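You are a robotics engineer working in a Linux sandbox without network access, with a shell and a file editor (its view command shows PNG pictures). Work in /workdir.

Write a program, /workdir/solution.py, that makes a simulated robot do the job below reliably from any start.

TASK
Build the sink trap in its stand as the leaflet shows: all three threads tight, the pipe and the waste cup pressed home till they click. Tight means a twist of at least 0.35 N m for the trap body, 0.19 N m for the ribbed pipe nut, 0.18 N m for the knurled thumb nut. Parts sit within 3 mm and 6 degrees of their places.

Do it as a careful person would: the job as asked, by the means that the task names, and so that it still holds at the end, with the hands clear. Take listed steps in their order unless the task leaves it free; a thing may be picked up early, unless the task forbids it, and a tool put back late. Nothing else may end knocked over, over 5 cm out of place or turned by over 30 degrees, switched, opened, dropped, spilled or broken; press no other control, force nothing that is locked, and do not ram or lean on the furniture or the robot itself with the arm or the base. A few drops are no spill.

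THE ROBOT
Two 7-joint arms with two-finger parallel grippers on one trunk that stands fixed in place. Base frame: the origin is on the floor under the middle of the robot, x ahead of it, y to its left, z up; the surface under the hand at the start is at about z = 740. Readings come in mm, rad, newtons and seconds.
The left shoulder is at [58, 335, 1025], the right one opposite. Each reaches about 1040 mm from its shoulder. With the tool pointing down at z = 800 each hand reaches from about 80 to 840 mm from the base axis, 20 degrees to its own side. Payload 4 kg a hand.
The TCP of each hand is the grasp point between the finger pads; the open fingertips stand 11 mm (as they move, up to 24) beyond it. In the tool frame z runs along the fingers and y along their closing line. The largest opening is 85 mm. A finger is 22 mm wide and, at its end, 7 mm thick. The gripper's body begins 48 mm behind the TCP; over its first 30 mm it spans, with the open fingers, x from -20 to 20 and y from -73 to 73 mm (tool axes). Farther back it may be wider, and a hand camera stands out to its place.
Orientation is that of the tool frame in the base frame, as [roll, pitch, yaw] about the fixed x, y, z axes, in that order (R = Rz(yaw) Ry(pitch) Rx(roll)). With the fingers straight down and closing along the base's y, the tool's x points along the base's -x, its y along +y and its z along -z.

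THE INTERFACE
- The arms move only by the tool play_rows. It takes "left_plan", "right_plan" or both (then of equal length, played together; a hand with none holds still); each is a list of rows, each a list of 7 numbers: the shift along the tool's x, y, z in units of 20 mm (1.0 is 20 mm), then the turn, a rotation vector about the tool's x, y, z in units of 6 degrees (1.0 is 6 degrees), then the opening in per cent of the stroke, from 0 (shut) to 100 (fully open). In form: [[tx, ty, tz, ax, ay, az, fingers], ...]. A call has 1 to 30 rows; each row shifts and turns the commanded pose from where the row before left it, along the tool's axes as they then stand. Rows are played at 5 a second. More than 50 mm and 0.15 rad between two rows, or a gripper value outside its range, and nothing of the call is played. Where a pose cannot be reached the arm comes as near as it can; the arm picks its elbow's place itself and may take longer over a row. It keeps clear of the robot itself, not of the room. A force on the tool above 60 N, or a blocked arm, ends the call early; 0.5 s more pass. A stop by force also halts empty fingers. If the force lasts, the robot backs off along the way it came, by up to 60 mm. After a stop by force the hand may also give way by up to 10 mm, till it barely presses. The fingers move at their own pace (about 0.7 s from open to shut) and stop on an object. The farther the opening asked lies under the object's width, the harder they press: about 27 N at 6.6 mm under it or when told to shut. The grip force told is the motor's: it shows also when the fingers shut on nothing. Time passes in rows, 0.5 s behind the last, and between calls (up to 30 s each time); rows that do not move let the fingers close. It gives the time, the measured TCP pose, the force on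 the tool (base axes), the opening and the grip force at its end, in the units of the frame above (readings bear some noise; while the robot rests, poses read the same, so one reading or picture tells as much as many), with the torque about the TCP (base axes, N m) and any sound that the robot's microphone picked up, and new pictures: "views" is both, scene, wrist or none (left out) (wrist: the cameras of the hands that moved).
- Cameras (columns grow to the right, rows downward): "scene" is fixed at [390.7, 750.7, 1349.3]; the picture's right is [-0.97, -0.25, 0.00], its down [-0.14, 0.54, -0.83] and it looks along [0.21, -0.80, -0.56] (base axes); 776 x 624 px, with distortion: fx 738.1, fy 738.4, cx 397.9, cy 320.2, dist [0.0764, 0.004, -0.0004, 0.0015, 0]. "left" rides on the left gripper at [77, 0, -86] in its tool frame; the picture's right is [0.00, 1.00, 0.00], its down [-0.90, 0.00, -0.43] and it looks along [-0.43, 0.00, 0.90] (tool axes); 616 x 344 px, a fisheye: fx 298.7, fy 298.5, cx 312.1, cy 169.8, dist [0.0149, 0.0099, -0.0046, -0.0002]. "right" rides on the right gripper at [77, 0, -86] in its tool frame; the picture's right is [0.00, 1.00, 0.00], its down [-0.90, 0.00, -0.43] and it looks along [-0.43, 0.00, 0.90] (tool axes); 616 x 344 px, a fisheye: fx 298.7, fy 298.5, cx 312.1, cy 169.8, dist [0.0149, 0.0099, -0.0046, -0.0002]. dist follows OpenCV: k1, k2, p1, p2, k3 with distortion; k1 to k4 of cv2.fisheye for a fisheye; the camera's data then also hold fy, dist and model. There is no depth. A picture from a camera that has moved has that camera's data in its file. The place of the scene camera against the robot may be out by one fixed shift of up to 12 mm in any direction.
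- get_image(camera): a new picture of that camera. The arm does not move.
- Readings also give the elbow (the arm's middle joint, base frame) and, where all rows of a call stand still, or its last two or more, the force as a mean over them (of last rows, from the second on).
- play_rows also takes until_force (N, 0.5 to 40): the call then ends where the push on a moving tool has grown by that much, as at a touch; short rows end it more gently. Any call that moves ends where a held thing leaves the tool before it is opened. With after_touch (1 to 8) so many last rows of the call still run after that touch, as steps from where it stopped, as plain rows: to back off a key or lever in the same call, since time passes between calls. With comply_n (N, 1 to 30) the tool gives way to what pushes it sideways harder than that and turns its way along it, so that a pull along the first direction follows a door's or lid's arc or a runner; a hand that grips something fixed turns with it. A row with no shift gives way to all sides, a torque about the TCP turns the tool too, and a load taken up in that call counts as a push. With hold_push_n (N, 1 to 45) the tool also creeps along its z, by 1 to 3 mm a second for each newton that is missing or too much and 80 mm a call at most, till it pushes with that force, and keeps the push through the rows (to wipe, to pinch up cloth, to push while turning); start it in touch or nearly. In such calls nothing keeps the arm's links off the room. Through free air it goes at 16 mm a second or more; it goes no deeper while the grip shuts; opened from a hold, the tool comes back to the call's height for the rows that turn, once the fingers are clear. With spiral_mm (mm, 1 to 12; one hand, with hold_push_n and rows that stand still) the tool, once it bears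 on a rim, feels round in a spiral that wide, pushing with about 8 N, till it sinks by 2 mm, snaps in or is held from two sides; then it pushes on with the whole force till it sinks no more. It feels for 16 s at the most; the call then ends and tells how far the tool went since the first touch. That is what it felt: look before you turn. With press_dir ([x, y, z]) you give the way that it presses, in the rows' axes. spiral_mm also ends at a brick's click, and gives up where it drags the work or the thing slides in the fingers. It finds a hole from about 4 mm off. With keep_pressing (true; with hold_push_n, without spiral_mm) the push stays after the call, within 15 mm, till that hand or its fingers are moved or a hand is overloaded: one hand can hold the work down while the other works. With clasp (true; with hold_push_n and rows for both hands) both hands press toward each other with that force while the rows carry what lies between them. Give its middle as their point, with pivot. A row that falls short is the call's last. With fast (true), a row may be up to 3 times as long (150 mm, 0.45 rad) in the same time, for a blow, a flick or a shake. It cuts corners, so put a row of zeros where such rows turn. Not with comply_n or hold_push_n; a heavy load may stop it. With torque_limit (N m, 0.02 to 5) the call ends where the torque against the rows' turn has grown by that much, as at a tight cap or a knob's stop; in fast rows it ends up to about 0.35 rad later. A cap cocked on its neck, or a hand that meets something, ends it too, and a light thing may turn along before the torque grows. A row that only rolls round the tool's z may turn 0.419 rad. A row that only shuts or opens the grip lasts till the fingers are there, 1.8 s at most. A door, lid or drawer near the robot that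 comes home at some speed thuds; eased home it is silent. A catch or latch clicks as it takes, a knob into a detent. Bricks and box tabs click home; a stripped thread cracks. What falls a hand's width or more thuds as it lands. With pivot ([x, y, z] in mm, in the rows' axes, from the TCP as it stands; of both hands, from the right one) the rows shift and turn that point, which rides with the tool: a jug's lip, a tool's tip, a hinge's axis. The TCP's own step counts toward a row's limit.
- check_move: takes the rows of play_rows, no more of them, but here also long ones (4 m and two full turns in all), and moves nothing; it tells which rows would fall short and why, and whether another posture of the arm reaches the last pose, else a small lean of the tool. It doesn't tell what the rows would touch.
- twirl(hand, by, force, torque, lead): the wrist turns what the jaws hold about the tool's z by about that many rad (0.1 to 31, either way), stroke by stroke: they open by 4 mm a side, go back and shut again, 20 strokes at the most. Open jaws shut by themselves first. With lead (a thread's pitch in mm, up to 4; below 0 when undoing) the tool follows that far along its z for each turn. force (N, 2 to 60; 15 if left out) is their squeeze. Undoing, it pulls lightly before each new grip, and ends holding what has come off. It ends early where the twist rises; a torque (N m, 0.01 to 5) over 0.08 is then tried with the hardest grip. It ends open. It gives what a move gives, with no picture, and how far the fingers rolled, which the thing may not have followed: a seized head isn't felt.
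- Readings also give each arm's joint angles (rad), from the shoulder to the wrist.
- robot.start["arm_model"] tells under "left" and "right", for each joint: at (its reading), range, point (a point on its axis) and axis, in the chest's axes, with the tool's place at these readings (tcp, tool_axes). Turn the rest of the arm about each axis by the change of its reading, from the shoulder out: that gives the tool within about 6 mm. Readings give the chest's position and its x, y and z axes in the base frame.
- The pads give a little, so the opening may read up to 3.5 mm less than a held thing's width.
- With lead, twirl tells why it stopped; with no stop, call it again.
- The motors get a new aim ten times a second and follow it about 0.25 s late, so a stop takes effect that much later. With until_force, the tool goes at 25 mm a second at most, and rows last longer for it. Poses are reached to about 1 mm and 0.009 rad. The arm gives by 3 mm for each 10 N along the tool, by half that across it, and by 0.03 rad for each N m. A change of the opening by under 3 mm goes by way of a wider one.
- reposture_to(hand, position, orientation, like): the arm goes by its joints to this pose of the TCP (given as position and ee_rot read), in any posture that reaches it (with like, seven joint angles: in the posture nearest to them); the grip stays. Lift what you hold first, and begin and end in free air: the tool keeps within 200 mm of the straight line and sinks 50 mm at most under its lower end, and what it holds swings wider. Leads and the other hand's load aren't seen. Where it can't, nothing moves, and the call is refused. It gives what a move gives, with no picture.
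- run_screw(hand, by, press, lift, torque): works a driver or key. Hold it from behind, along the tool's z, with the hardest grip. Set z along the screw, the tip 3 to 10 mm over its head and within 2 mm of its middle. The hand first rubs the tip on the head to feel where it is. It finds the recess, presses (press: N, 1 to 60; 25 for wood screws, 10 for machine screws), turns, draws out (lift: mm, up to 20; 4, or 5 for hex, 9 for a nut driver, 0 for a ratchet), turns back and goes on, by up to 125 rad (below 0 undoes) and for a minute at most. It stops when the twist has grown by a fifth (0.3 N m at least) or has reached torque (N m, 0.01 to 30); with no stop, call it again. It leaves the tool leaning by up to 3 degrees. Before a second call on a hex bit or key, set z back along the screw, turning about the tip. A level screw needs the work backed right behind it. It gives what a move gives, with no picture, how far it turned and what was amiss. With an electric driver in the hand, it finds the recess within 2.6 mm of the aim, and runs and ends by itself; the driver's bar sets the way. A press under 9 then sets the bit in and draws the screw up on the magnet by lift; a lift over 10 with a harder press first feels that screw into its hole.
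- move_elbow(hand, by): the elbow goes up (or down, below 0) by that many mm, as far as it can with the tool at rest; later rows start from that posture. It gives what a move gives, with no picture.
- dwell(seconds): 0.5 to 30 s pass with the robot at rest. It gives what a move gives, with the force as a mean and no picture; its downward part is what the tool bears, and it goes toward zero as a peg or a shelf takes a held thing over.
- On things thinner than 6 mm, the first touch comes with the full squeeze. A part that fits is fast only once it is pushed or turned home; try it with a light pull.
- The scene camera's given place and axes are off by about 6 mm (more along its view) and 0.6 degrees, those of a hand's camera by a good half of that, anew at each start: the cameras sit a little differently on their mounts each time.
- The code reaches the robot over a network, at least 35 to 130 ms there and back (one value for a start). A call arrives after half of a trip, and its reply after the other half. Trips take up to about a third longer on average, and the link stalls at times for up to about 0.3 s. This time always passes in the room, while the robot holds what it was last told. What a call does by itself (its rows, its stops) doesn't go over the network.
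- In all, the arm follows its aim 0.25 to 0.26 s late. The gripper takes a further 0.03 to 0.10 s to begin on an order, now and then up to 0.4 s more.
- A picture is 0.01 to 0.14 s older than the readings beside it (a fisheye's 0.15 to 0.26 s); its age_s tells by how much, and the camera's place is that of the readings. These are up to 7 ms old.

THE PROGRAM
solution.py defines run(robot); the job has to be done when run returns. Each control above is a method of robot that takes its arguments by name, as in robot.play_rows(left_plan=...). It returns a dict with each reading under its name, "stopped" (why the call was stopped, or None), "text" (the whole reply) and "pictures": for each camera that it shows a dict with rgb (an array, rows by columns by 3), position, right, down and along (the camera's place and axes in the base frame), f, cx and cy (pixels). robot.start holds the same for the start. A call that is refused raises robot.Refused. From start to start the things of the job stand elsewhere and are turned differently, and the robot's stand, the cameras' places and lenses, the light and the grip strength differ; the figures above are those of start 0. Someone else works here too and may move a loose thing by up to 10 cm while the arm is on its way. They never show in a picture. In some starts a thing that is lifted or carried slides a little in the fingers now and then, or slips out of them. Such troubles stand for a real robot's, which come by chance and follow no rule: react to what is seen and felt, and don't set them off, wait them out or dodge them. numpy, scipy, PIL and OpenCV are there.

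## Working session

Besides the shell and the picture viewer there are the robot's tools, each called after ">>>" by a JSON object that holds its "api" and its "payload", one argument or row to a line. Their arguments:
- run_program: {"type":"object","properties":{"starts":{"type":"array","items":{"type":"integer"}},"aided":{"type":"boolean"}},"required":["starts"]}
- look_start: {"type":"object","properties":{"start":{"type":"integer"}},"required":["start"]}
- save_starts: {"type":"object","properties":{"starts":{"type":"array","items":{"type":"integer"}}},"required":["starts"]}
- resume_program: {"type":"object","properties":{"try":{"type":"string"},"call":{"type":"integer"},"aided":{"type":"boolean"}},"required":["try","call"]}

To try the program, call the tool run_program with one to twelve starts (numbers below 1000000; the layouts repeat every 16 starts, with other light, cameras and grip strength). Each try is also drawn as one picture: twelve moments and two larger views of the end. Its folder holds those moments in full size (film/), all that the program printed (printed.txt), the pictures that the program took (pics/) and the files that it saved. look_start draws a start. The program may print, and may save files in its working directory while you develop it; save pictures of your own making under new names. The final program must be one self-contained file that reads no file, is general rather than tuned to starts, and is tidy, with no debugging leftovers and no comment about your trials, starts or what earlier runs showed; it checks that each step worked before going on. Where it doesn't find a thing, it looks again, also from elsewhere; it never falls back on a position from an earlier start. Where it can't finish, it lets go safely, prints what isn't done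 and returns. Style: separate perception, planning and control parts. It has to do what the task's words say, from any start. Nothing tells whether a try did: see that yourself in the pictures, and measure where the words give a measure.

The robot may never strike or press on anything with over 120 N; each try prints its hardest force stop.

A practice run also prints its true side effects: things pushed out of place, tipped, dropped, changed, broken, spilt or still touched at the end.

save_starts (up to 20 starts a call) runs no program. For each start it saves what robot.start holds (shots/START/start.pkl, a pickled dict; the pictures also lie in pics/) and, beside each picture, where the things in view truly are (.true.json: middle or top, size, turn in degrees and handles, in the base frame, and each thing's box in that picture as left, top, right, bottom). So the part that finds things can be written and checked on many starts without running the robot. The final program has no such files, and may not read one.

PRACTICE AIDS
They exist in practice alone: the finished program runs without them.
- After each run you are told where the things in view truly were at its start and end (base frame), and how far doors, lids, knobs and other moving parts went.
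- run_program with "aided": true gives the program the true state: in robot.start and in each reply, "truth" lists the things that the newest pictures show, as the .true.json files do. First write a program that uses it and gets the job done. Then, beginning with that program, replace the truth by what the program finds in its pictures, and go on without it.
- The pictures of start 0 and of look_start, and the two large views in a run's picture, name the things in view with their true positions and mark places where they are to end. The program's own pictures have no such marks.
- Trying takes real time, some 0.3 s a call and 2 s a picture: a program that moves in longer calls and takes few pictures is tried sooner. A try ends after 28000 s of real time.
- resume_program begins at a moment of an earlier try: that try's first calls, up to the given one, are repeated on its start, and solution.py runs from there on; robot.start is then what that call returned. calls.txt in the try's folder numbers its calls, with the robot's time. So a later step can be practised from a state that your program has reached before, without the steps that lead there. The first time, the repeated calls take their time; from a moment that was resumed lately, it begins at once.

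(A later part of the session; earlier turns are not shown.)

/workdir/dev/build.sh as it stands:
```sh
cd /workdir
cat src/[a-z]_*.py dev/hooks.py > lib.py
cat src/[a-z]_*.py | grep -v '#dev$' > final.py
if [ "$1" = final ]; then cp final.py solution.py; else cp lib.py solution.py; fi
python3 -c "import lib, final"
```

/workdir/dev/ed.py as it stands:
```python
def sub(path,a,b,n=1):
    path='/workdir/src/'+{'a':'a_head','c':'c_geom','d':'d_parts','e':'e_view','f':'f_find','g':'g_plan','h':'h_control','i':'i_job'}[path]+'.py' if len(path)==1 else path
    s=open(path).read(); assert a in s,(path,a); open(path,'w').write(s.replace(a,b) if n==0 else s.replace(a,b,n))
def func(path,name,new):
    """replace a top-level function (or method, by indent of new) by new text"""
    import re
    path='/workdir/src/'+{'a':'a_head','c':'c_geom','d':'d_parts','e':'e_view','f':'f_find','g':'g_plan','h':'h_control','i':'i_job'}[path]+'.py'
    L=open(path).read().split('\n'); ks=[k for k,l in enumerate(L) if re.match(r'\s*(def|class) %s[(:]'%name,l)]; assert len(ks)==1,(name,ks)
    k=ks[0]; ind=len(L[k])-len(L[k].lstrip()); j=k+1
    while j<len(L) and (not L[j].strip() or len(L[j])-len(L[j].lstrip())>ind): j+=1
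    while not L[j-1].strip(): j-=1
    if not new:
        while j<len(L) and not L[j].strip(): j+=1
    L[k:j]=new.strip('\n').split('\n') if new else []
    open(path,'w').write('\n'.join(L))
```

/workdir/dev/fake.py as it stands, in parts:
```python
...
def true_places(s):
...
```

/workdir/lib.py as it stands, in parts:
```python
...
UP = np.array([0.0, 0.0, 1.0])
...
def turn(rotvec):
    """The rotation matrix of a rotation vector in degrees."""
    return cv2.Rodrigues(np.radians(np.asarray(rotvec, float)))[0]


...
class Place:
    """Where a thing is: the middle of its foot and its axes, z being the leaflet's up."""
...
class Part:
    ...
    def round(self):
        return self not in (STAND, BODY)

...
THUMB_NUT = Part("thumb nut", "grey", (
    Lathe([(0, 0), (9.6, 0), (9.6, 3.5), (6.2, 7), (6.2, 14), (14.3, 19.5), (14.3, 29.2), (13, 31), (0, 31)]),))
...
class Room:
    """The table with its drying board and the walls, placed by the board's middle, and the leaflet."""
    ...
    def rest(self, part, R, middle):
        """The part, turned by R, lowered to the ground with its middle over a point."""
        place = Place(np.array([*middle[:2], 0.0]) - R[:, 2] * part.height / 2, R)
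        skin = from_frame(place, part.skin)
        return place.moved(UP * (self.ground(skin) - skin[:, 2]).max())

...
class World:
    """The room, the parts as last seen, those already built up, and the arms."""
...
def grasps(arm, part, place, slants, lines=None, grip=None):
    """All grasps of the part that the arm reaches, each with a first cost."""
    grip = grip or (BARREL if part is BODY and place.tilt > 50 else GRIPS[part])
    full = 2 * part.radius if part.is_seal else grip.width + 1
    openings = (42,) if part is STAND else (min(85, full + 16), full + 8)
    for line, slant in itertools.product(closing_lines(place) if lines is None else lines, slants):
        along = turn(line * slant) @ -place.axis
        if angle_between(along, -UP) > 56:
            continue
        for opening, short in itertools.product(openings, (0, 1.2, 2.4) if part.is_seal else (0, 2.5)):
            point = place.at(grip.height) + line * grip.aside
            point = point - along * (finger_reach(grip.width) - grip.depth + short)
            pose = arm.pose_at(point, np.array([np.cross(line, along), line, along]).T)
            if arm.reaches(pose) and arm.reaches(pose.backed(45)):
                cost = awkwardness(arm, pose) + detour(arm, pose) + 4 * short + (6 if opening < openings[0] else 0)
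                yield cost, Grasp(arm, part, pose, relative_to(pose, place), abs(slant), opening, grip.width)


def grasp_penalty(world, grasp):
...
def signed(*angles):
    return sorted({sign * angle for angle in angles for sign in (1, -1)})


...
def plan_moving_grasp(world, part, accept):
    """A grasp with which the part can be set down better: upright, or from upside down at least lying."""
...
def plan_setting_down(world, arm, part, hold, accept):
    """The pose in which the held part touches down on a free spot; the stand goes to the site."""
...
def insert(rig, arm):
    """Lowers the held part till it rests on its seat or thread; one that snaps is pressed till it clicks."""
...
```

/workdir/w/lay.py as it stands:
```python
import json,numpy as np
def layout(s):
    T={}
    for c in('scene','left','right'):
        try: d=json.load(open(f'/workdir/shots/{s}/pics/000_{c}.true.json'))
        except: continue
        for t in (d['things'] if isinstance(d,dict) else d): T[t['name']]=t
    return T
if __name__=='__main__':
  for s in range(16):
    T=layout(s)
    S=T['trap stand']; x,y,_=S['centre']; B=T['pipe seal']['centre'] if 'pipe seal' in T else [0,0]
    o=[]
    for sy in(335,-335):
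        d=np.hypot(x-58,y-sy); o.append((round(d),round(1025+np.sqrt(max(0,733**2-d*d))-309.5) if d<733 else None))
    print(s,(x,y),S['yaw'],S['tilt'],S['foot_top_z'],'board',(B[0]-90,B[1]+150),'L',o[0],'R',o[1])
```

View /workdir/shots/7/pics/000_scene.png

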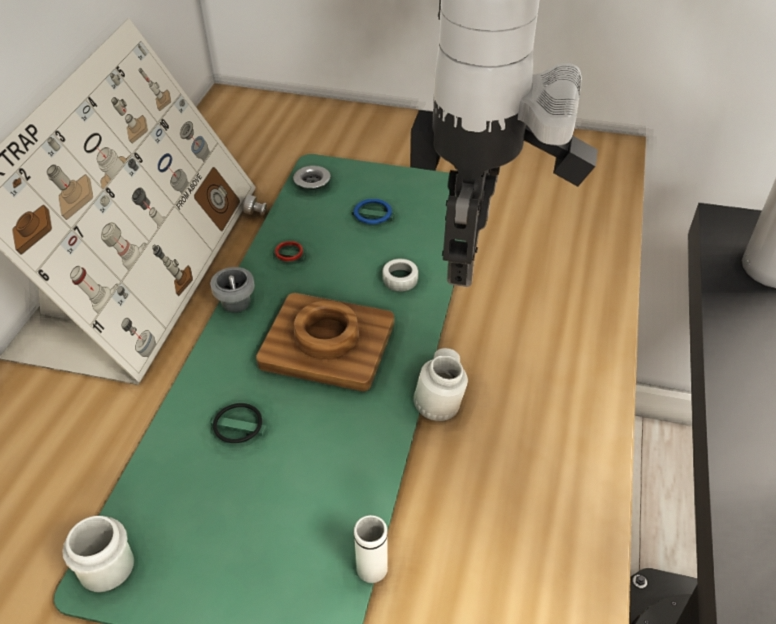

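```bash
cd /workdir; cat > w/t7.py <<'EOF'
import sys; sys.path[:0]=['dev']
from fake import *
room,P=true_places(7)
for ly in(-40,-100):
  for yaw in (0,45,90,135,180,270):
    w=World(); w.room=Room(room.middle,Place(np.array([840,ly,740.]),turn([0,-60,0]))); w.places=dict(P); w.site=Place(np.array([425,-120,740.]),turn(UP*105))
    w.places[THUMB_NUT]=room.rest(THUMB_NUT,turn(UP*yaw)@turn([0,78,0]),np.array([832,-283,0.]))
    t=time.time(); G=list(grasps(w.right,THUMB_NUT,w.places[THUMB_NUT],signed(0,10,45,52,70,80,90,100,110,128)))
    ok=[g for c,g in G if grasp_penalty(w,g) is not None]
    g=plan_moving_grasp(w,THUMB_NUT,lambda a,p:True)
    print(ly,yaw,len(G),len(ok),sorted({g.slant for g in ok}),g and (g.pose,g.slant,plan_setting_down(w,g.arm,THUMB_NUT,g.hold,lambda a,p:True)),round(time.time()-t,1))
EOF
python3 w/t7.py
```

```text
-40 0 72 16 [90, 100, 110, 128] (P([ 834.6 -283.   770.3] y-180 l[22.  0.]), 100, P([ 530.  -337.4  777.3] y-90 l[ 0. 22.])) 0.5
-40 45 120 44 [80, 90, 100, 110, 128] (P([ 833.9 -281.1  770.3] y-135 l[16. 16.]), 100, P([ 530.  -337.4  777.3] y-90 l[ 0. 22.])) 0.5
-40 90 80 0 [] None 0.3
-40 135 88 4 [45, 52] (P([ 820.1 -267.8  770.7] y-220 l[ 18. -29.]), 45, P([ 530.  -326.6  784.9] y-90 l[ -0. -45.])) 0.5
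-40 180 52 24 [45, 52, 70] (P([ 811.3 -283.   766.5] y-180 l[46. -0.]), 32, P([ 538.7 -320.   785.5] y-180 l[-32.   0.])) 0.4
-40 270 72 0 [] None 0.3
-100 0 72 0 [] None 0.4
-100 45 120 0 [] None 0.5
-100 90 80 0 [] None 0.3
-100 135 88 0 [] None 0.5
-100 180 52 18 [45, 52, 70] (P([ 811.3 -283.   766.5] y-180 l[46. -0.]), 32, P([ 538.7 -320.   785.5] y-180 l[-32.   0.])) 0.5
-100 270 72 0 [] None 0.3
```

```bash
cd /workdir; python3 - <<'EOF'
import sys; sys.path.insert(0,'dev')
from ed import *
sub('g','''        for opening, short in itertools.product(openings, (0, 1.2, 2.4) if part.is_seal else (0, 2.5)):''','''        for opening, short in itertools.product(openings, shorts):''')
sub('g','''    for line, slant in itertools.product(closing''','''    shorts = (0, 1.2, 2.4) if part.is_seal else (0, 2.5) if place.tilt < 50 else (0, 2.5, 5)
    for line, slant in itertools.product(closing''')
EOF
sh dev/build.sh; python3 w/t7.py | cut -c1-200; (while true; do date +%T; ps aux --sort=-rss | head -6 | cut -c1-150; sleep 60; done > w/top.txt 2>&1 &)
```

```text
-40 0 108 34 [90, 100, 110, 128] (P([ 834.6 -283.   770.3] y-180 l[22.  0.]), 100, P([ 530.  -337.4  777.3] y-90 l[ 0. 22.])) 0.7
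-40 45 180 82 [80, 90, 100, 110, 128] (P([ 833.9 -281.1  770.3] y-135 l[16. 16.]), 100, P([ 530.  -337.4  777.3] y-90 l[ 0. 22.])) 0.6
-40 90 120 4 [80] (P([ 828.3 -274.9  776.2] y-92 l[10.  2.]), 80, P([ 530.  -331.9  783.4] y-90 l[0. 2.])) 0.5
-40 135 132 8 [45, 52] (P([ 820.1 -267.8  770.7] y-220 l[ 18. -29.]), 45, P([ 530.  -326.6  784.9] y-90 l[ -0. -45.])) 0.7
-40 180 78 42 [45, 52, 70] (P([ 811.3 -283.   766.5] y-180 l[46. -0.]), 32, P([ 538.7 -320.   785.5] y-180 l[-32.   0.])) 0.6
-40 270 108 4 [80] (P([ 828.3 -291.1  776.2] y-88 l[10. -2.]), 80, P([ 530.  -348.1  783.4] y-90 l[-0. -2.])) 0.6
-100 0 108 2 [128] (P([ 824.4 -283.   768.8] y-180 l[50.  0.]), 128, P([ 530.  -332.4  775.8] y-270 l[  0. -50.])) 0.9
-100 45 180 0 [] None 0.9
-100 90 120 0 [] None 0.5
-100 135 132 0 [] None 0.6
-100 180 78 36 [45, 52, 70] (P([ 811.3 -283.   766.5] y-180 l[46. -0.]), 32, P([ 538.7 -320.   785.5] y-180 l[-32.   0.])) 0.5
-100 270 108 0 [] None 0.4
```

>>> {"api": "run_program", "payload": {
  "starts": [11,3,7,0],
  "aided": true
}}

```text
start 11: the program ran to its end; ended at 686 s after 384 calls; force stops 0; side effects: trap nut is still touched; picture: runs/033_start11/film.png
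truly, at the start (base frame, mm): trap stand middle [526.0, 17.0, 769.0], turned -110.0 degrees; trap bowl middle [570.0, 227.0, 778.0], turned -16.0 degrees; bowl seal middle [655.0, 170.0, 756.0], turned -90.0 degrees; pipe seal middle [695.0, -140.0, 757.0], turned -90.0 degrees; sink gasket middle [600.0, -260.0, 756.0], turned -90.0 degrees; steel waste flange middle [461.0, -322.0, 754.0], turned -160.0 degrees; trap body middle [623.0, 380.0, 781.0], turned -116.0 degrees; inlet pipe middle [705.0, 92.0, 786.0], turned -176.0 degrees; ribbed pipe nut middle [763.0, -271.0, 756.0], turned -30.0 degrees; waste cup middle [606.0, -356.0, 771.0], turned -157.0 degrees; knurled thumb nut middle [659.0, -203.0, 762.0], turned 100.0 degrees; green drying board middle [605.0, 10.0, 747.0], turned -90.0 degrees
truly, at the end (base frame, mm): trap stand middle [527.0, 17.0, 769.0], turned -110.0 degrees; trap bowl middle [393.0, -386.0, 919.0], turned -41.0 degrees; bowl seal middle [392.0, -387.0, 940.0], turned -117.0 degrees; pipe seal middle [393.0, -385.0, 1014.0], turned -72.0 degrees; sink gasket middle [600.0, -260.0, 756.0], turned -90.0 degrees; steel waste flange middle [461.0, -322.0, 754.0], turned -160.0 degrees; trap body middle [389.0, -395.0, 977.0], turned -115.0 degrees; inlet pipe middle [393.0, -386.0, 1026.0], turned 165.0 degrees; ribbed pipe nut middle [393.0, -386.0, 1018.0], turned -29.0 degrees; waste cup middle [606.0, -356.0, 771.0], turned -157.0 degrees; knurled thumb nut middle [659.0, -203.0, 762.0], turned 100.0 degrees
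While trying to set up the stand: the stand does not stay where it is seen.
While trying to put on the pipe nut: the inlet pipe is not where it was built.
While trying to put on the pipe nut: the inlet pipe is not where it was built.
While trying to put on the pipe nut: the inlet pipe is not where it was built.
While trying to put on the pipe nut: the inlet pipe is not where it was built.
Not done: put on the pipe nut; tighten the pipe nut; put on the waste cup; put on the sink gasket; put on the waste flange; put on the thumb nut; tighten the thumb nut; turn the outlet along the stand; press the snaps home
time 686.4 cpu 77 calls 384 pics 104 MB 198

start 3: the program ran to its end; ended at 220 s after 110 calls; force stops 0; side effects: trap bowl is still touched; picture: runs/033_start3/film.png
truly, at the start (base frame, mm): trap stand middle [729.0, -98.0, 769.0], turned 64.0 degrees; trap bowl middle [512.0, 8.0, 778.0], turned -11.0 degrees; bowl seal middle [705.0, 70.0, 756.0], turned -90.0 degrees; pipe seal middle [745.0, -240.0, 757.0], turned -90.0 degrees; sink gasket middle [650.0, -360.0, 756.0], turned -90.0 degrees; steel waste flange middle [522.0, -88.0, 754.0], turned 153.0 degrees; trap body middle [531.0, 230.0, 781.0], turned -29.0 degrees; inlet pipe middle [624.0, 151.0, 786.0], turned -46.0 degrees; ribbed pipe nut middle [618.0, 75.0, 756.0], turned 80.0 degrees; waste cup middle [792.0, -435.0, 771.0], turned -132.0 degrees; knurled thumb nut middle [708.0, -429.0, 762.0], turned 36.0 degrees; green drying board middle [655.0, -90.0, 747.0], turned -90.0 degrees
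truly, at the end (base frame, mm): trap stand middle [395.0, 1.0, 762.0], turned 90.0 degrees; trap bowl middle [387.0, 385.0, 993.0], turned 14.0 degrees; bowl seal middle [705.0, 70.0, 756.0], turned -90.0 degrees; pipe seal middle [745.0, -240.0, 757.0], turned -90.0 degrees; sink gasket middle [650.0, -360.0, 756.0], turned -90.0 degrees; steel waste flange middle [522.0, -88.0, 754.0], turned 153.0 degrees; trap body middle [531.0, 230.0, 781.0], turned -29.0 degrees; inlet pipe middle [624.0, 151.0, 786.0], turned -46.0 degrees; ribbed pipe nut middle [618.0, 75.0, 756.0], turned 80.0 degrees; waste cup middle [792.0, -435.0, 771.0], turned -132.0 degrees; knurled thumb nut middle [708.0, -429.0, 762.0], turned 36.0 degrees; linen tray middle [620.0, 640.0, 754.0], turned -90.0 degrees
While trying to put on the bowl: the stand is not where it was built.
While trying to put on the bowl: the stand is not where it was built.
While trying to put on the bowl: the stand is not where it was built.
While trying to put on the bowl: the stand is not where it was built.
Not done: put on the bowl; put on the bowl seal; put on the trap body; tighten the trap body; turn the outlet along the stand; put on the inlet pipe; put on the pipe seal; put on the pipe nut; tighten the pipe nut; put on the waste cup; put on the sink gasket; put on the waste flange; put on the thumb nut; tighten the thumb nut; turn the outlet along the stand; press the snaps home
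time 219.8 cpu 50 calls 110 pics 45 MB 195

start 7: the program ran to its end; ended at 1051 s after 598 calls; force stops 0; side effects: none; picture: runs/033_start7/film.png
truly, at the start (base frame, mm): trap stand middle [640.0, -32.0, 769.0], turned 178.0 degrees; trap bowl middle [771.0, 318.0, 778.0], turned 145.0 degrees; bowl seal middle [705.0, 120.0, 756.0], turned -90.0 degrees; pipe seal middle [745.0, -190.0, 757.0], turned -90.0 degrees; sink gasket middle [650.0, -310.0, 756.0], turned -90.0 degrees; steel waste flange middle [766.0, -369.0, 754.0], turned 118.0 degrees; trap body middle [478.0, 16.0, 778.0], turned -88.0 degrees; inlet pipe middle [505.0, 259.0, 786.0], turned -21.0 degrees; ribbed pipe nut middle [576.0, -178.0, 756.0], turned -101.0 degrees; waste cup middle [786.0, -81.0, 771.0], turned -24.0 degrees; knurled thumb nut middle [832.0, -283.0, 753.0], turned 83.0 degrees; green drying board middle [655.0, -40.0, 747.0], turned -90.0 degrees
truly, at the end (base frame, mm): trap stand middle [425.0, -120.0, 762.0], turned -90.0 degrees; trap bowl middle [426.0, -120.0, 791.0], turned 62.0 degrees; bowl seal middle [426.0, -120.0, 812.0], turned -161.0 degrees; sink gasket middle [426.0, -117.0, 964.0], turned -54.0 degrees; steel waste flange middle [425.0, -119.0, 962.0], turned 110.0 degrees; trap body middle [425.0, -130.0, 848.0], turned -91.0 degrees; inlet pipe middle [426.0, -120.0, 897.0], turned -51.0 degrees; ribbed pipe nut middle [426.0, -120.0, 883.0], turned -85.0 degrees; waste cup middle [426.0, -120.0, 944.0], turned -23.0 degrees; knurled thumb nut middle [426.0, -120.0, 974.0], turned 24.0 degrees
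While trying to put on the thumb nut: the thumb nut left the fingers.
The trap is built.
time 1050.9 cpu 74 calls 598 pics 93 MB 194

start 0: the program ran to its end; ended at 1436 s after 783 calls; force stops 0; side effects: none; picture: runs/033_start0/film.png
truly, at the start (base frame, mm): trap stand middle [565.0, -65.0, 769.0], turned -33.0 degrees; trap bowl middle [773.0, 216.0, 778.0], turned 50.0 degrees; bowl seal middle [705.0, 120.0, 756.0], turned -90.0 degrees; pipe seal middle [745.0, -190.0, 757.0], turned -90.0 degrees; sink gasket middle [650.0, -310.0, 756.0], turned -90.0 degrees; steel waste flange middle [450.0, -363.0, 748.0], turned 76.0 degrees; trap body middle [698.0, 350.0, 781.0], turned -34.0 degrees; inlet pipe middle [439.0, 100.0, 755.0], turned -89.0 degrees; ribbed pipe nut middle [734.0, -337.0, 756.0], turned -82.0 degrees; waste cup middle [822.0, -306.0, 768.0], turned 94.0 degrees; knurled thumb nut middle [783.0, 1.0, 762.0], turned 110.0 degrees; green drying board middle [655.0, -40.0, 747.0], turned -90.0 degrees
truly, at the end (base frame, mm): trap stand middle [561.0, -1.0, 769.0], turned -90.0 degrees; trap bowl middle [562.0, -1.0, 798.0], turned -29.0 degrees; bowl seal middle [561.0, -1.0, 819.0], turned -170.0 degrees; sink gasket middle [562.0, -1.0, 970.0], turned -59.0 degrees; steel waste flange middle [562.0, -1.0, 967.0], turned 62.0 degrees; trap body middle [562.0, -12.0, 855.0], turned -89.0 degrees; inlet pipe middle [562.0, -1.0, 904.0], turned -174.0 degrees; ribbed pipe nut middle [562.0, -1.0, 890.0], turned -125.0 degrees; waste cup middle [562.0, -1.0, 951.0], turned 125.0 degrees; knurled thumb nut middle [562.0, -1.0, 978.0], turned 97.0 degrees
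While trying to put on the inlet pipe: the inlet pipe does not stay where it is seen.
While trying to put on the inlet pipe: the inlet pipe does not stay where it is seen.
While trying to put on the inlet pipe: the inlet pipe does not stay where it is seen.
The trap is built.
time 1435.4 cpu 109 calls 783 pics 155 MB 194
```

```bash
cd /workdir; pkill -f "sleep 60"; pkill -f "w/top.txt"; tail -22 w/top.txt; ls -la runs/033_start7 | head -20; wc runs/033_start*/trace.txt; cut -c1-210 runs/033_start7/trace.txt | head -150
```

```text
USER       PID %CPU %MEM    VSZ   RSS TTY      STAT START   TIME COMMAND
root         1  0.2  0.3  65952 13272 ?        S<Ll Dec22   1:21 /process_api --firecracker-init --addr 0.0.0.0:2024 --max-ws-buffer-size 32768 --bloc
agent      446  0.0  0.1   6044  5020 ?        Ss   Dec22   0:00 bash /dev/fd/3
agent     5494  0.0  0.1   7112  4220 ?        R    01:02   0:00 ps aux --sort=-rss
agent     5496  0.0  0.0   7696  3360 ?        S    01:02   0:00 cut -c1-150
01:03:26
USER       PID %CPU %MEM    VSZ   RSS TTY      STAT START   TIME COMMAND
root         1  0.2  0.3  65952 13272 ?        S<Ll Dec22   1:21 /process_api --firecracker-init --addr 0.0.0.0:2024 --max-ws-buffer-size 32768 --bloc
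agent      446  0.0  0.1   6044  5020 ?        Ss   Dec22   0:00 bash /dev/fd/3
agent     5499  0.0  0.1   7112  4220 ?        R    01:03   0:00 ps aux --sort=-rss
agent     5501  0.0  0.0   7696  3440 ?        S    01:03   0:00 cut -c1-150
01:04:26
USER       PID %CPU %MEM    VSZ   RSS TTY      STAT START   TIME COMMAND
root         1  0.2  0.3  65952 13272 ?        S<Ll Dec22   1:22 /process_api --firecracker-init --addr 0.0.0.0:2024 --max-ws-buffer-size 32768 --bloc
agent      446  0.0  0.1   6044  5020 ?        Ss   Dec22   0:00 bash /dev/fd/3
agent     5504  0.0  0.1   7112  4224 ?        R    01:04   0:00 ps aux --sort=-rss
agent     5506  0.0  0.0   7696  3360 ?        S    01:04   0:00 cut -c1-150
Terminated                 sleep 60
01:04:38
total 26672
drwxr-xr-x  4 agent agent     4096 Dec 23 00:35 .
drwxr-xr-x 40 agent agent     4096 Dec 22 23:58 ..
-rw-r--r--  1 agent agent    13034 Jan  1  1970 calls.txt
drwxr-xr-x  2 agent agent     4096 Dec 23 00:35 film
-rw-r--r--  1 agent agent  1304093 Jan  1  1970 film.png
-rw-r--r--  1 agent agent 25813437 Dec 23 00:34 log.pkl
drwxr-xr-x  2 agent agent    12288 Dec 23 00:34 pics
-rw-r--r--  1 agent agent      133 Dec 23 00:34 printed.txt
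-rw-r--r--  1 agent agent    95102 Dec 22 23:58 solution.py
-rw-r--r--  1 agent agent    36229 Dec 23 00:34 trace.txt
   593   7796  42094 runs/033_start0/trace.txt
   344   4272  22608 runs/033_start11/trace.txt
   128   1462   7796 runs/033_start3/trace.txt
   481   6759  36229 runs/033_start7/trace.txt
  1546  20289 108727 total
   0 #0 == find the parts
  19 #4   ! ['taken']
  19 #5   ! ['taken']
  22 #7   ! ['taken']
  22 #8   ! ['taken']
  28 #10   ! ['taken']
  28 #11   ! ['taken']
  30 #13   ! ['taken']
  30 #14   ! ['taken']
  36 #15   found bowl L([769.8 318.7 748.1] t0.4 y-0) a13444 s0.54 e0.72
  36 #15   found trap body L([481.2  25.9 745.9] t8.7 y-99) a12764 s0.57 e0.61
  36 #15   found inlet pipe L([502.9 259.4 748.6] t0.2 y-0) a8390 s0.52 e0.68
  36 #15   found pipe nut L([ 574.  -177.7  748.3] t0.8 y-0) a7724 s0.70 e0.78
  36 #15   found waste cup L([784.5 -80.7 747.3] t0.7 y0) a14813 s0.71 e0.68
  36 #15   found waste flange L([ 764.7 -368.9  748.4] t0.7 y0) a9331 s0.90 e0.86
  36 #15   found thumb nut L([ 816.2 -283.6  748.8] t72.6 y-1) a834 s0.38 e0.75
  36 #15   found stand L([638.5 -32.1 747.7] t0.4 y-2) a79050 s0.51 e0.64
  36 #15   found sink gasket L([ 648.2 -309.4  756.7] t1.5 y-0) a4399 s0.84 e0.77
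  36 #15   found pipe seal L([ 743.4 -189.6  755.3] t2.0 y-0) a2802 s0.72 e0.75
  36 #15   found bowl seal L([704.  120.1 754.6] t0.8 y-0) a2432 s0.54 e0.78
  36 #15   > located stand L([638.5 -32.1 747.7] t0.4 y-2) err [-1.5  0.1  0.7] T(640 -32 z747-791 t0 y178)
  36 #15   > located bowl L([769.8 318.7 748.1] t0.4 y-0) err [-1.3  0.5  1.1] T(771 318 z747-809 t0 y145)
  36 #15   > located bowl seal L([704.  120.1 754.6] t0.8 y-0) err [-1.   0.1  0.6] T(705 120 z754-758 t0 y-90)
  36 #15   > located trap body L([481.2  25.9 745.9] t8.7 y-99) err [-1.6 -0.2  1.5] T(478 26 z740-816 t9 y-88)
  36 #15   > located inlet pipe L([502.9 259.4 748.6] t0.2 y-0) err [-2.   0.4  1.6] T(505 259 z747-825 t0 y-21)
  36 #15   > located pipe seal L([ 743.4 -189.6  755.3] t2.0 y-0) err [-1.5  0.3  1.3] T(745 -190 z754-760 t0 y-90)
  36 #15   > located pipe nut L([ 574.  -177.7  748.3] t0.8 y-0) err [-1.9  0.2  1.9] T(576 -178 z747-766 t0 y-101)
  36 #15   > located waste cup L([784.5 -80.7 747.3] t0.7 y0) err [-1.3  0.2  0.5] T(786 -81 z747-795 t0 y-24)
  36 #15   > located sink gasket L([ 648.2 -309.4  756.7] t1.5 y-0) err [-1.8  0.5  2.9] T(650 -310 z754-758 t0 y-90)
  36 #15   > located waste flange L([ 764.7 -368.9  748.4] t0.7 y0) err [-1.2  0.1  1.9] T(766 -369 z747-762 t0 y118)
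  36 #15   > located thumb nut L([ 816.2 -283.6  748.8] t72.6 y-1) err [-1.  -0.6  0.4] T(832 -283 z731-775 t78 y83)
  71 #17   ! ['taken']
  71 #18   ! ['taken']
  74 #20   ! ['taken']
  74 #21   ! ['taken']
  77 #23   ! ['taken']
  77 #24   ! ['taken']
  79 #26   ! ['taken']
  79 #27   ! ['taken']
  82 #29   ! ['taken']
  82 #30   ! ['taken']
  85 #32   ! ['taken']
  85 #33   ! ['taken']
  85 #33   mount [ 3.1 -1.1 -5.7 -0.3 -0.  -0. ] [ 2.7 -1.4 -4.5 -0.2 -0.   0.1] [704.  120.2 753.9] [0.7 0.8 0.7 0.8 0.7 0.7]
  85 #33   mount [-1.7  0.8  8.8  0.1  0.4 -0.3] [-2.4  1.5 10.5  0.2  0.5 -0.4] [ 648.7 -310.   754.2] [0.7 0.7 0.7 0.7 0.7 0.7]
  85 #33 == set up the stand
  85 #33 site [ 425. -120.  740.] 105.00000000000001 []
  91 #34 grasp stand ('right', P([638.3 -65.8 798.5] y-180 l[ 0. -0.]), 0, 42)
  95 #36   ! ['taken']
  96 #38   ! ['taken']
  96 #38   again stand L([639.1 -32.1 746.6] t0.6 y-2) a6668 s0.17 e0.58
  96 #38   > close stand L([639.1 -32.2 746.9] t0.1 y-2) err [-0.9 -0.2 -0.1] T(640 -32 z747-791 t0 y178)
 105 #43   gripped stand 15.2 33.7 [0.2 0.3 0.7] [ 1.1  0.8 -0.2]
 105 #44   > lifted stand L([636.9 -32.5 779.3] t0.4 y-2) err [-1.   0.6  0.3] T(638 -33 z779-824 t0 y179)
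 105 #44 set down stand P([ 458.9 -118.6  791.3] y-88 l[0. 0.])
 110 #46   ! ['taken']
 110 #46   in hand stand [ 0.3 -0.4  1. ] [ 0.3 -0.  -1.2] edges 0.53
 110 #46 set down stand P([ 459.1 -119.6  792.5] y-89 l[0. 0.])
 113 #48   touched [-0.2 -0.2 -1.3]
 115 #50   > set down stand L([ 424.7 -120.1  740.2] t0.2 y90) err [-0.3 -0.1  0.2] T(425 -120 z740-784 t0 y-90)
 115 #50 == put on the bowl
 115 #50 grasp bowl ('left', P([769.6 318.4 805.5] y180 l[0. 0.]), 0, 75)
 123 #53   ! ['taken']
 124 #55   ! ['taken']
 124 #55   again bowl L([770.  318.3 746.4] t0.4 y0) a2789 s0.31 e0.64
 124 #55   > close bowl L([770.1 318.5 746.9] t0.0 y0) err [-1.   0.5 -0.1] T(771 318 z747-809 t0 y145)
 133 #60   gripped bowl 58.2 33.8 [-0.1  0.   0.5] [ 0.4 -0.2  0.8]
 134 #61   > lifted bowl L([769.4 318.6 782.1] t0.1 y-0) err [-1.5  0.6  0.1] T(771 318 z782-844 t0 y145)
 138 #63   ! ['taken']
 138 #63   in hand bowl [0.6 0.4 0.1] [-0.1  0.2 -0. ] edges 0.52
 138 #63   upright stand [-0.   0.5 -0.3] yaw -0.1 edges 0.53/310
 138 #63   > tower stand L([ 424.6 -119.7  740. ] t0.0 y90) err [-0.4  0.3  0. ] T(425 -120 z740-784 t0 y-90)
 144 #68   > lined up bowl L([ 424.5 -120.1  790.5] t0.3 y-45) err [-0.4  0.  -0.5] T(425 -120 z790-853 t0 y100)
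 144 #68   > lined up stand L([ 424.6 -119.7  740. ] t0.0 y90) err [-0.4  0.3  0. ] T(425 -120 z740-784 t0 y-90)
 149 #69   first touch [-0.7 -0.1 -0.1] [-1.2 -0.7  0.7] []
 149 #69   inserted bowl gap -0.1 [-1.2 -0.7  0.7] []
 151 #71   > put on bowl L([ 424.6 -119.7  760. ] t0.0 y-45) err [-0.4  0.3  0. ] T(425 -120 z760-822 t0 y100)
 151 #71   > put on stand L([ 424.6 -119.7  740. ] t0.0 y90) err [-0.4  0.3  0. ] T(425 -120 z740-784 t0 y-90)
 152 #73   ! ['taken']
 152 #73   upright bowl [-0.6 -0.1  0. ] yaw 0.0 edges 0.73/268
 152 #73   > tower bowl L([ 424.1 -119.7  760. ] t0.0 y-45) err [-0.9  0.3  0. ] T(425 -120 z760-822 t0 y100)
 152 #73   seated bowl [ 0.1 -0.1  0.2] tilt 0.1 edges 0.73/260
 152 #73 == put on the bowl seal
 152 #73 grasp bowl seal ('left', P([703.9 120.2 776. ] y165 l[ 0. -0.]), 0, np.float64(73.8))
 156 #75   ! ['taken']
 158 #77   ! ['taken']
 158 #77   again bowl seal L([703.8 120.2 753.7] t0.3 y0) a1005 s0.80 e0.81
 158 #77   > close bowl seal L([703.9 120.2 754. ] t0.0 y-0) err [-1.1  0.2 -0. ] T(705 120 z754-758 t0 y-90)
 168 #82   gripped bowl seal 26.7 33.4 [ 0.1 -0.3  0.4] [-0.2  0.2  1.8]
 169 #83   > lifted bowl seal L([703.3 119.3 787.7] t0.2 y-0) err [-0.7  0.3 -0.3] T(704 119 z786-795 t4 y-90)
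 174 #85   ! ['taken']
 174 #85   in hand bowl seal score -0.17 slide 1.8 end 30.3
 174 #85   upright bowl [-0.1  0.2  0.1] yaw 0.0 edges 0.77/231
 174 #85   > tower bowl L([ 423.9 -119.6  760. ] t0.0 y-45) err [-1.1  0.4  0. ] T(425 -120 z760-822 t0 y100)
 177 #88   > lined up bowl seal L([ 423.9 -119.6  828.8] t0.2 y-30) err [-1.1  0.4 -1.2] T(425 -120 z828-836 t3 y-121)
 177 #88   > lined up bowl L([ 423.9 -119.6  760. ] t0.0 y-45) err [-1.1  0.4  0. ] T(425 -120 z760-822 t0 y100)
 182 #92   > released bowl seal None err  T(424 -120 z810-814 t0 y-122)
 182 #92   > released bowl L([ 423.9 -119.6  760. ] t0.0 y-45) err [-1.1  0.4  0. ] T(425 -120 z760-822 t0 y100)
 189 #98   tamp bowl seal 0.263820644353018 [-0.4  1.   1. ] 50.4
 190 #99   > tamped bowl seal L([ 423.9 -119.6  810. ] t0.0 y0) err [-1.1  0.4  0. ] T(425 -120 z810-814 t0 y-123)
 190 #99   > tamped bowl L([ 423.9 -119.6  760. ] t0.0 y-45) err [-1.1  0.4  0. ] T(425 -120 z760-822 t0 y100)
 197 #102   tamp bowl seal -0.03617935564693653 [-0.7  0.2  4.5] 50.2
 198 #103   > tamped bowl seal L([ 423.9 -119.6  810. ] t0.0 y0) err [-1.1  0.4  0. ] T(425 -120 z810-814 t0 y-122)
 198 #103   > tamped bowl L([ 423.9 -119.6  760. ] t0.0 y-45) err [-1.1  0.4  0. ] T(425 -120 z760-822 t0 y101)
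 198 #103   > put on bowl seal L([ 423.9 -119.6  810. ] t0.0 y0) err [-1.1  0.4  0. ] T(425 -120 z810-814 t0 y-122)
 198 #103   > put on bowl L([ 423.9 -119.6  760. ] t0.0 y-45) err [-1.1  0.4  0. ] T(425 -120 z760-822 t0 y101)
 200 #105   ! ['taken']
 200 #105   upright bowl [-0.2 -0.3  0.1] yaw -0.0 edges 0.68/240
 200 #105   > tower bowl L([ 423.7 -119.8  760. ] t0.0 y-45) err [-1.3  0.2  0. ] T(425 -120 z760-822 t0 y101)
 200 #105   seated bowl seal [ 0.   0.5 -0.4] tilt 1.2 edges 0.90/98
 200 #105 == put on the trap body
 200 #105 grasp trap body ('left', P([468.9  26.8 825.9] y75 l[ 9. -1.]), 0, 55)
 202 #107   ! ['taken']
 204 #109   ! ['taken']
 204 #109   again trap body L([482.2  26.  743.9] t9.2 y-88) a5659 s0.60 e0.72
 204 #109   > close trap body L([482.2  26.  743.9] t9.2 y-88) err [-0.8 -0.2 -0.6] T(478 26 z740-816 t9 y-88)
 212 #113   gripped trap body 38.4 33.6 [ 0.4 -0.2  0.8] [-0.1  0.8 -0.1]
 212 #114   > lifted trap body L([482.3  25.1 779.4] t9.7 y-88) err [-0.1 -1.1 -0.1] T(477 26 z775-852 t9 y-88)
 216 #116   ! ['taken']
 216 #116   in hand trap body [-1.3  0.7 -0.2] [-0.4 -0.2  4.2] edges 0.56
 216 #116   upright bowl [ 0.6 -0.   0.1] yaw 0.0 edges 0.67/207
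 216 #116   > tower bowl L([ 424.3 -119.8  760. ] t0.0 y-45) err [-0.7  0.2  0. ] T(425 -120 z760-822 t0 y101)
 221 #121   > lined up trap body L([ 424.8 -119.6  828.7] t0.4 y-47) err [-0.3 -0.3 -0.3] T(425 -119 z829-897 t0 y-47)
 221 #121   > lined up bowl L([ 424.3 -119.8  760. ] t0.0 y-45) err [-0.7  0.2  0. ] T(425 -120 z760-822 t0 y101)
 223 #122   first touch [0.1 0.6 6.5] [-0.1 -0.4  0.2] []
 223 #122   inserted trap body gap 0.5 [-0.1 -0.4  0.2] []
 225 #124   > put on trap body L([ 424.3 -119.8  820. ] t0.0 y-47) err [-0.5 -0.5  0. ] T(425 -119 z820-888 t0 y-47)
 225 #124   > put on bowl L([ 424.3 -119.8  760. ] t0.0 y-45) err [-0.7  0.2  0. ] T(425 -120 z760-822 t0 y101)
 226 #126   ! ['taken']
 226 #126   upright trap body [-0.7  0.3 -0.1] yaw 0.3 edges 0.65/271
 226 #126   > tower trap body L([ 423.6 -119.5  820. ] t0.0 y-47) err [-1.2 -0.2  0. ] T(425 -119 z820-888 t0 y-47)
 226 #126   seated trap body [ 1.  -0.4 -0.5] tilt 1.5 edges 0.71/261
 226 #126 == tighten the trap body
 230 #127   elbow left [ 435.9  484.4 1134.2] [ -36.6 -247.7  116.5]
 234 #129   elbow left [ 466.1  423.4 1081.9] [ -18.8 -200.1   59.7]
 236 #130   holder [ 0.2  1.3 -0.1  2.3  1.1 -1.6  0.4] [ 462.6  265.8 1139.9]
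 242 #133   holding 58.5 [-0.7 -0.6  1.8]
 244 #135   ! ['taken']
 244 #135   upright trap body [-0.4 -0.5 -0. ] yaw -0.4 edges 0.65/271
 244 #135   > tower trap body L([ 423.2 -120.1  820. ] t0.0 y-47) err [-0.6  0.3  0. ] T(424 -120 z820-889 t0 y-47)
 249 #136   elbow right [ 349.1 -413.6 1320.2] [-146.5  162.5   92.2]
 259 #144   shut 38.0 33.8 [-0.6 -0.4  0.4] [-0.  0. -0.] []
 267 #145   stroke 275/275 False dz -1.6 [ 1.1 -2.3  3.7] [-0.1 -0.1  0. ] 38.0 [] T(424 -119 z819-887 t0 y37)
 276 #150   shut 38.4 33.5 [ 0.  -0.1 -0.9] [-0. -0.  0.] []
 283 #151   stroke 244/244 False dz -1.3 [ 2.8 -1.7  2.1] [ 0.  -0.2  0. ] 38.4 [] T(424 -120 z817-886 t0 y153)
 285 #152   stroke 31/31 False dz -0.2 [ 2.6 -2.1  2. ] [ 0.  -0.2  0. ] 38.4 [] T(425 -120 z817-885 t0 y123)
 293 #157   shut 38.5 33.2 [-0.8 -0.3  0.7] [-0.  0. -0.] []
 300 #158   stroke 238/238 False dz -1.3 [ 2.8 -1.2  1. ] [ 0.  -0.   0.1] 38.5 [] T(424 -119 z816-884 t0 y-115)
 302 #159   stroke 37/37 False dz -0.1 [ 1.  -1.6  2.5] [-0. -0. -0.] 38.5 [] T(424 -120 z816-884 t0 y-152)
 311 #164   shut 38.7 33.5 [-0.6 -0.2  0.2] [0.  0.  0.1] []
```

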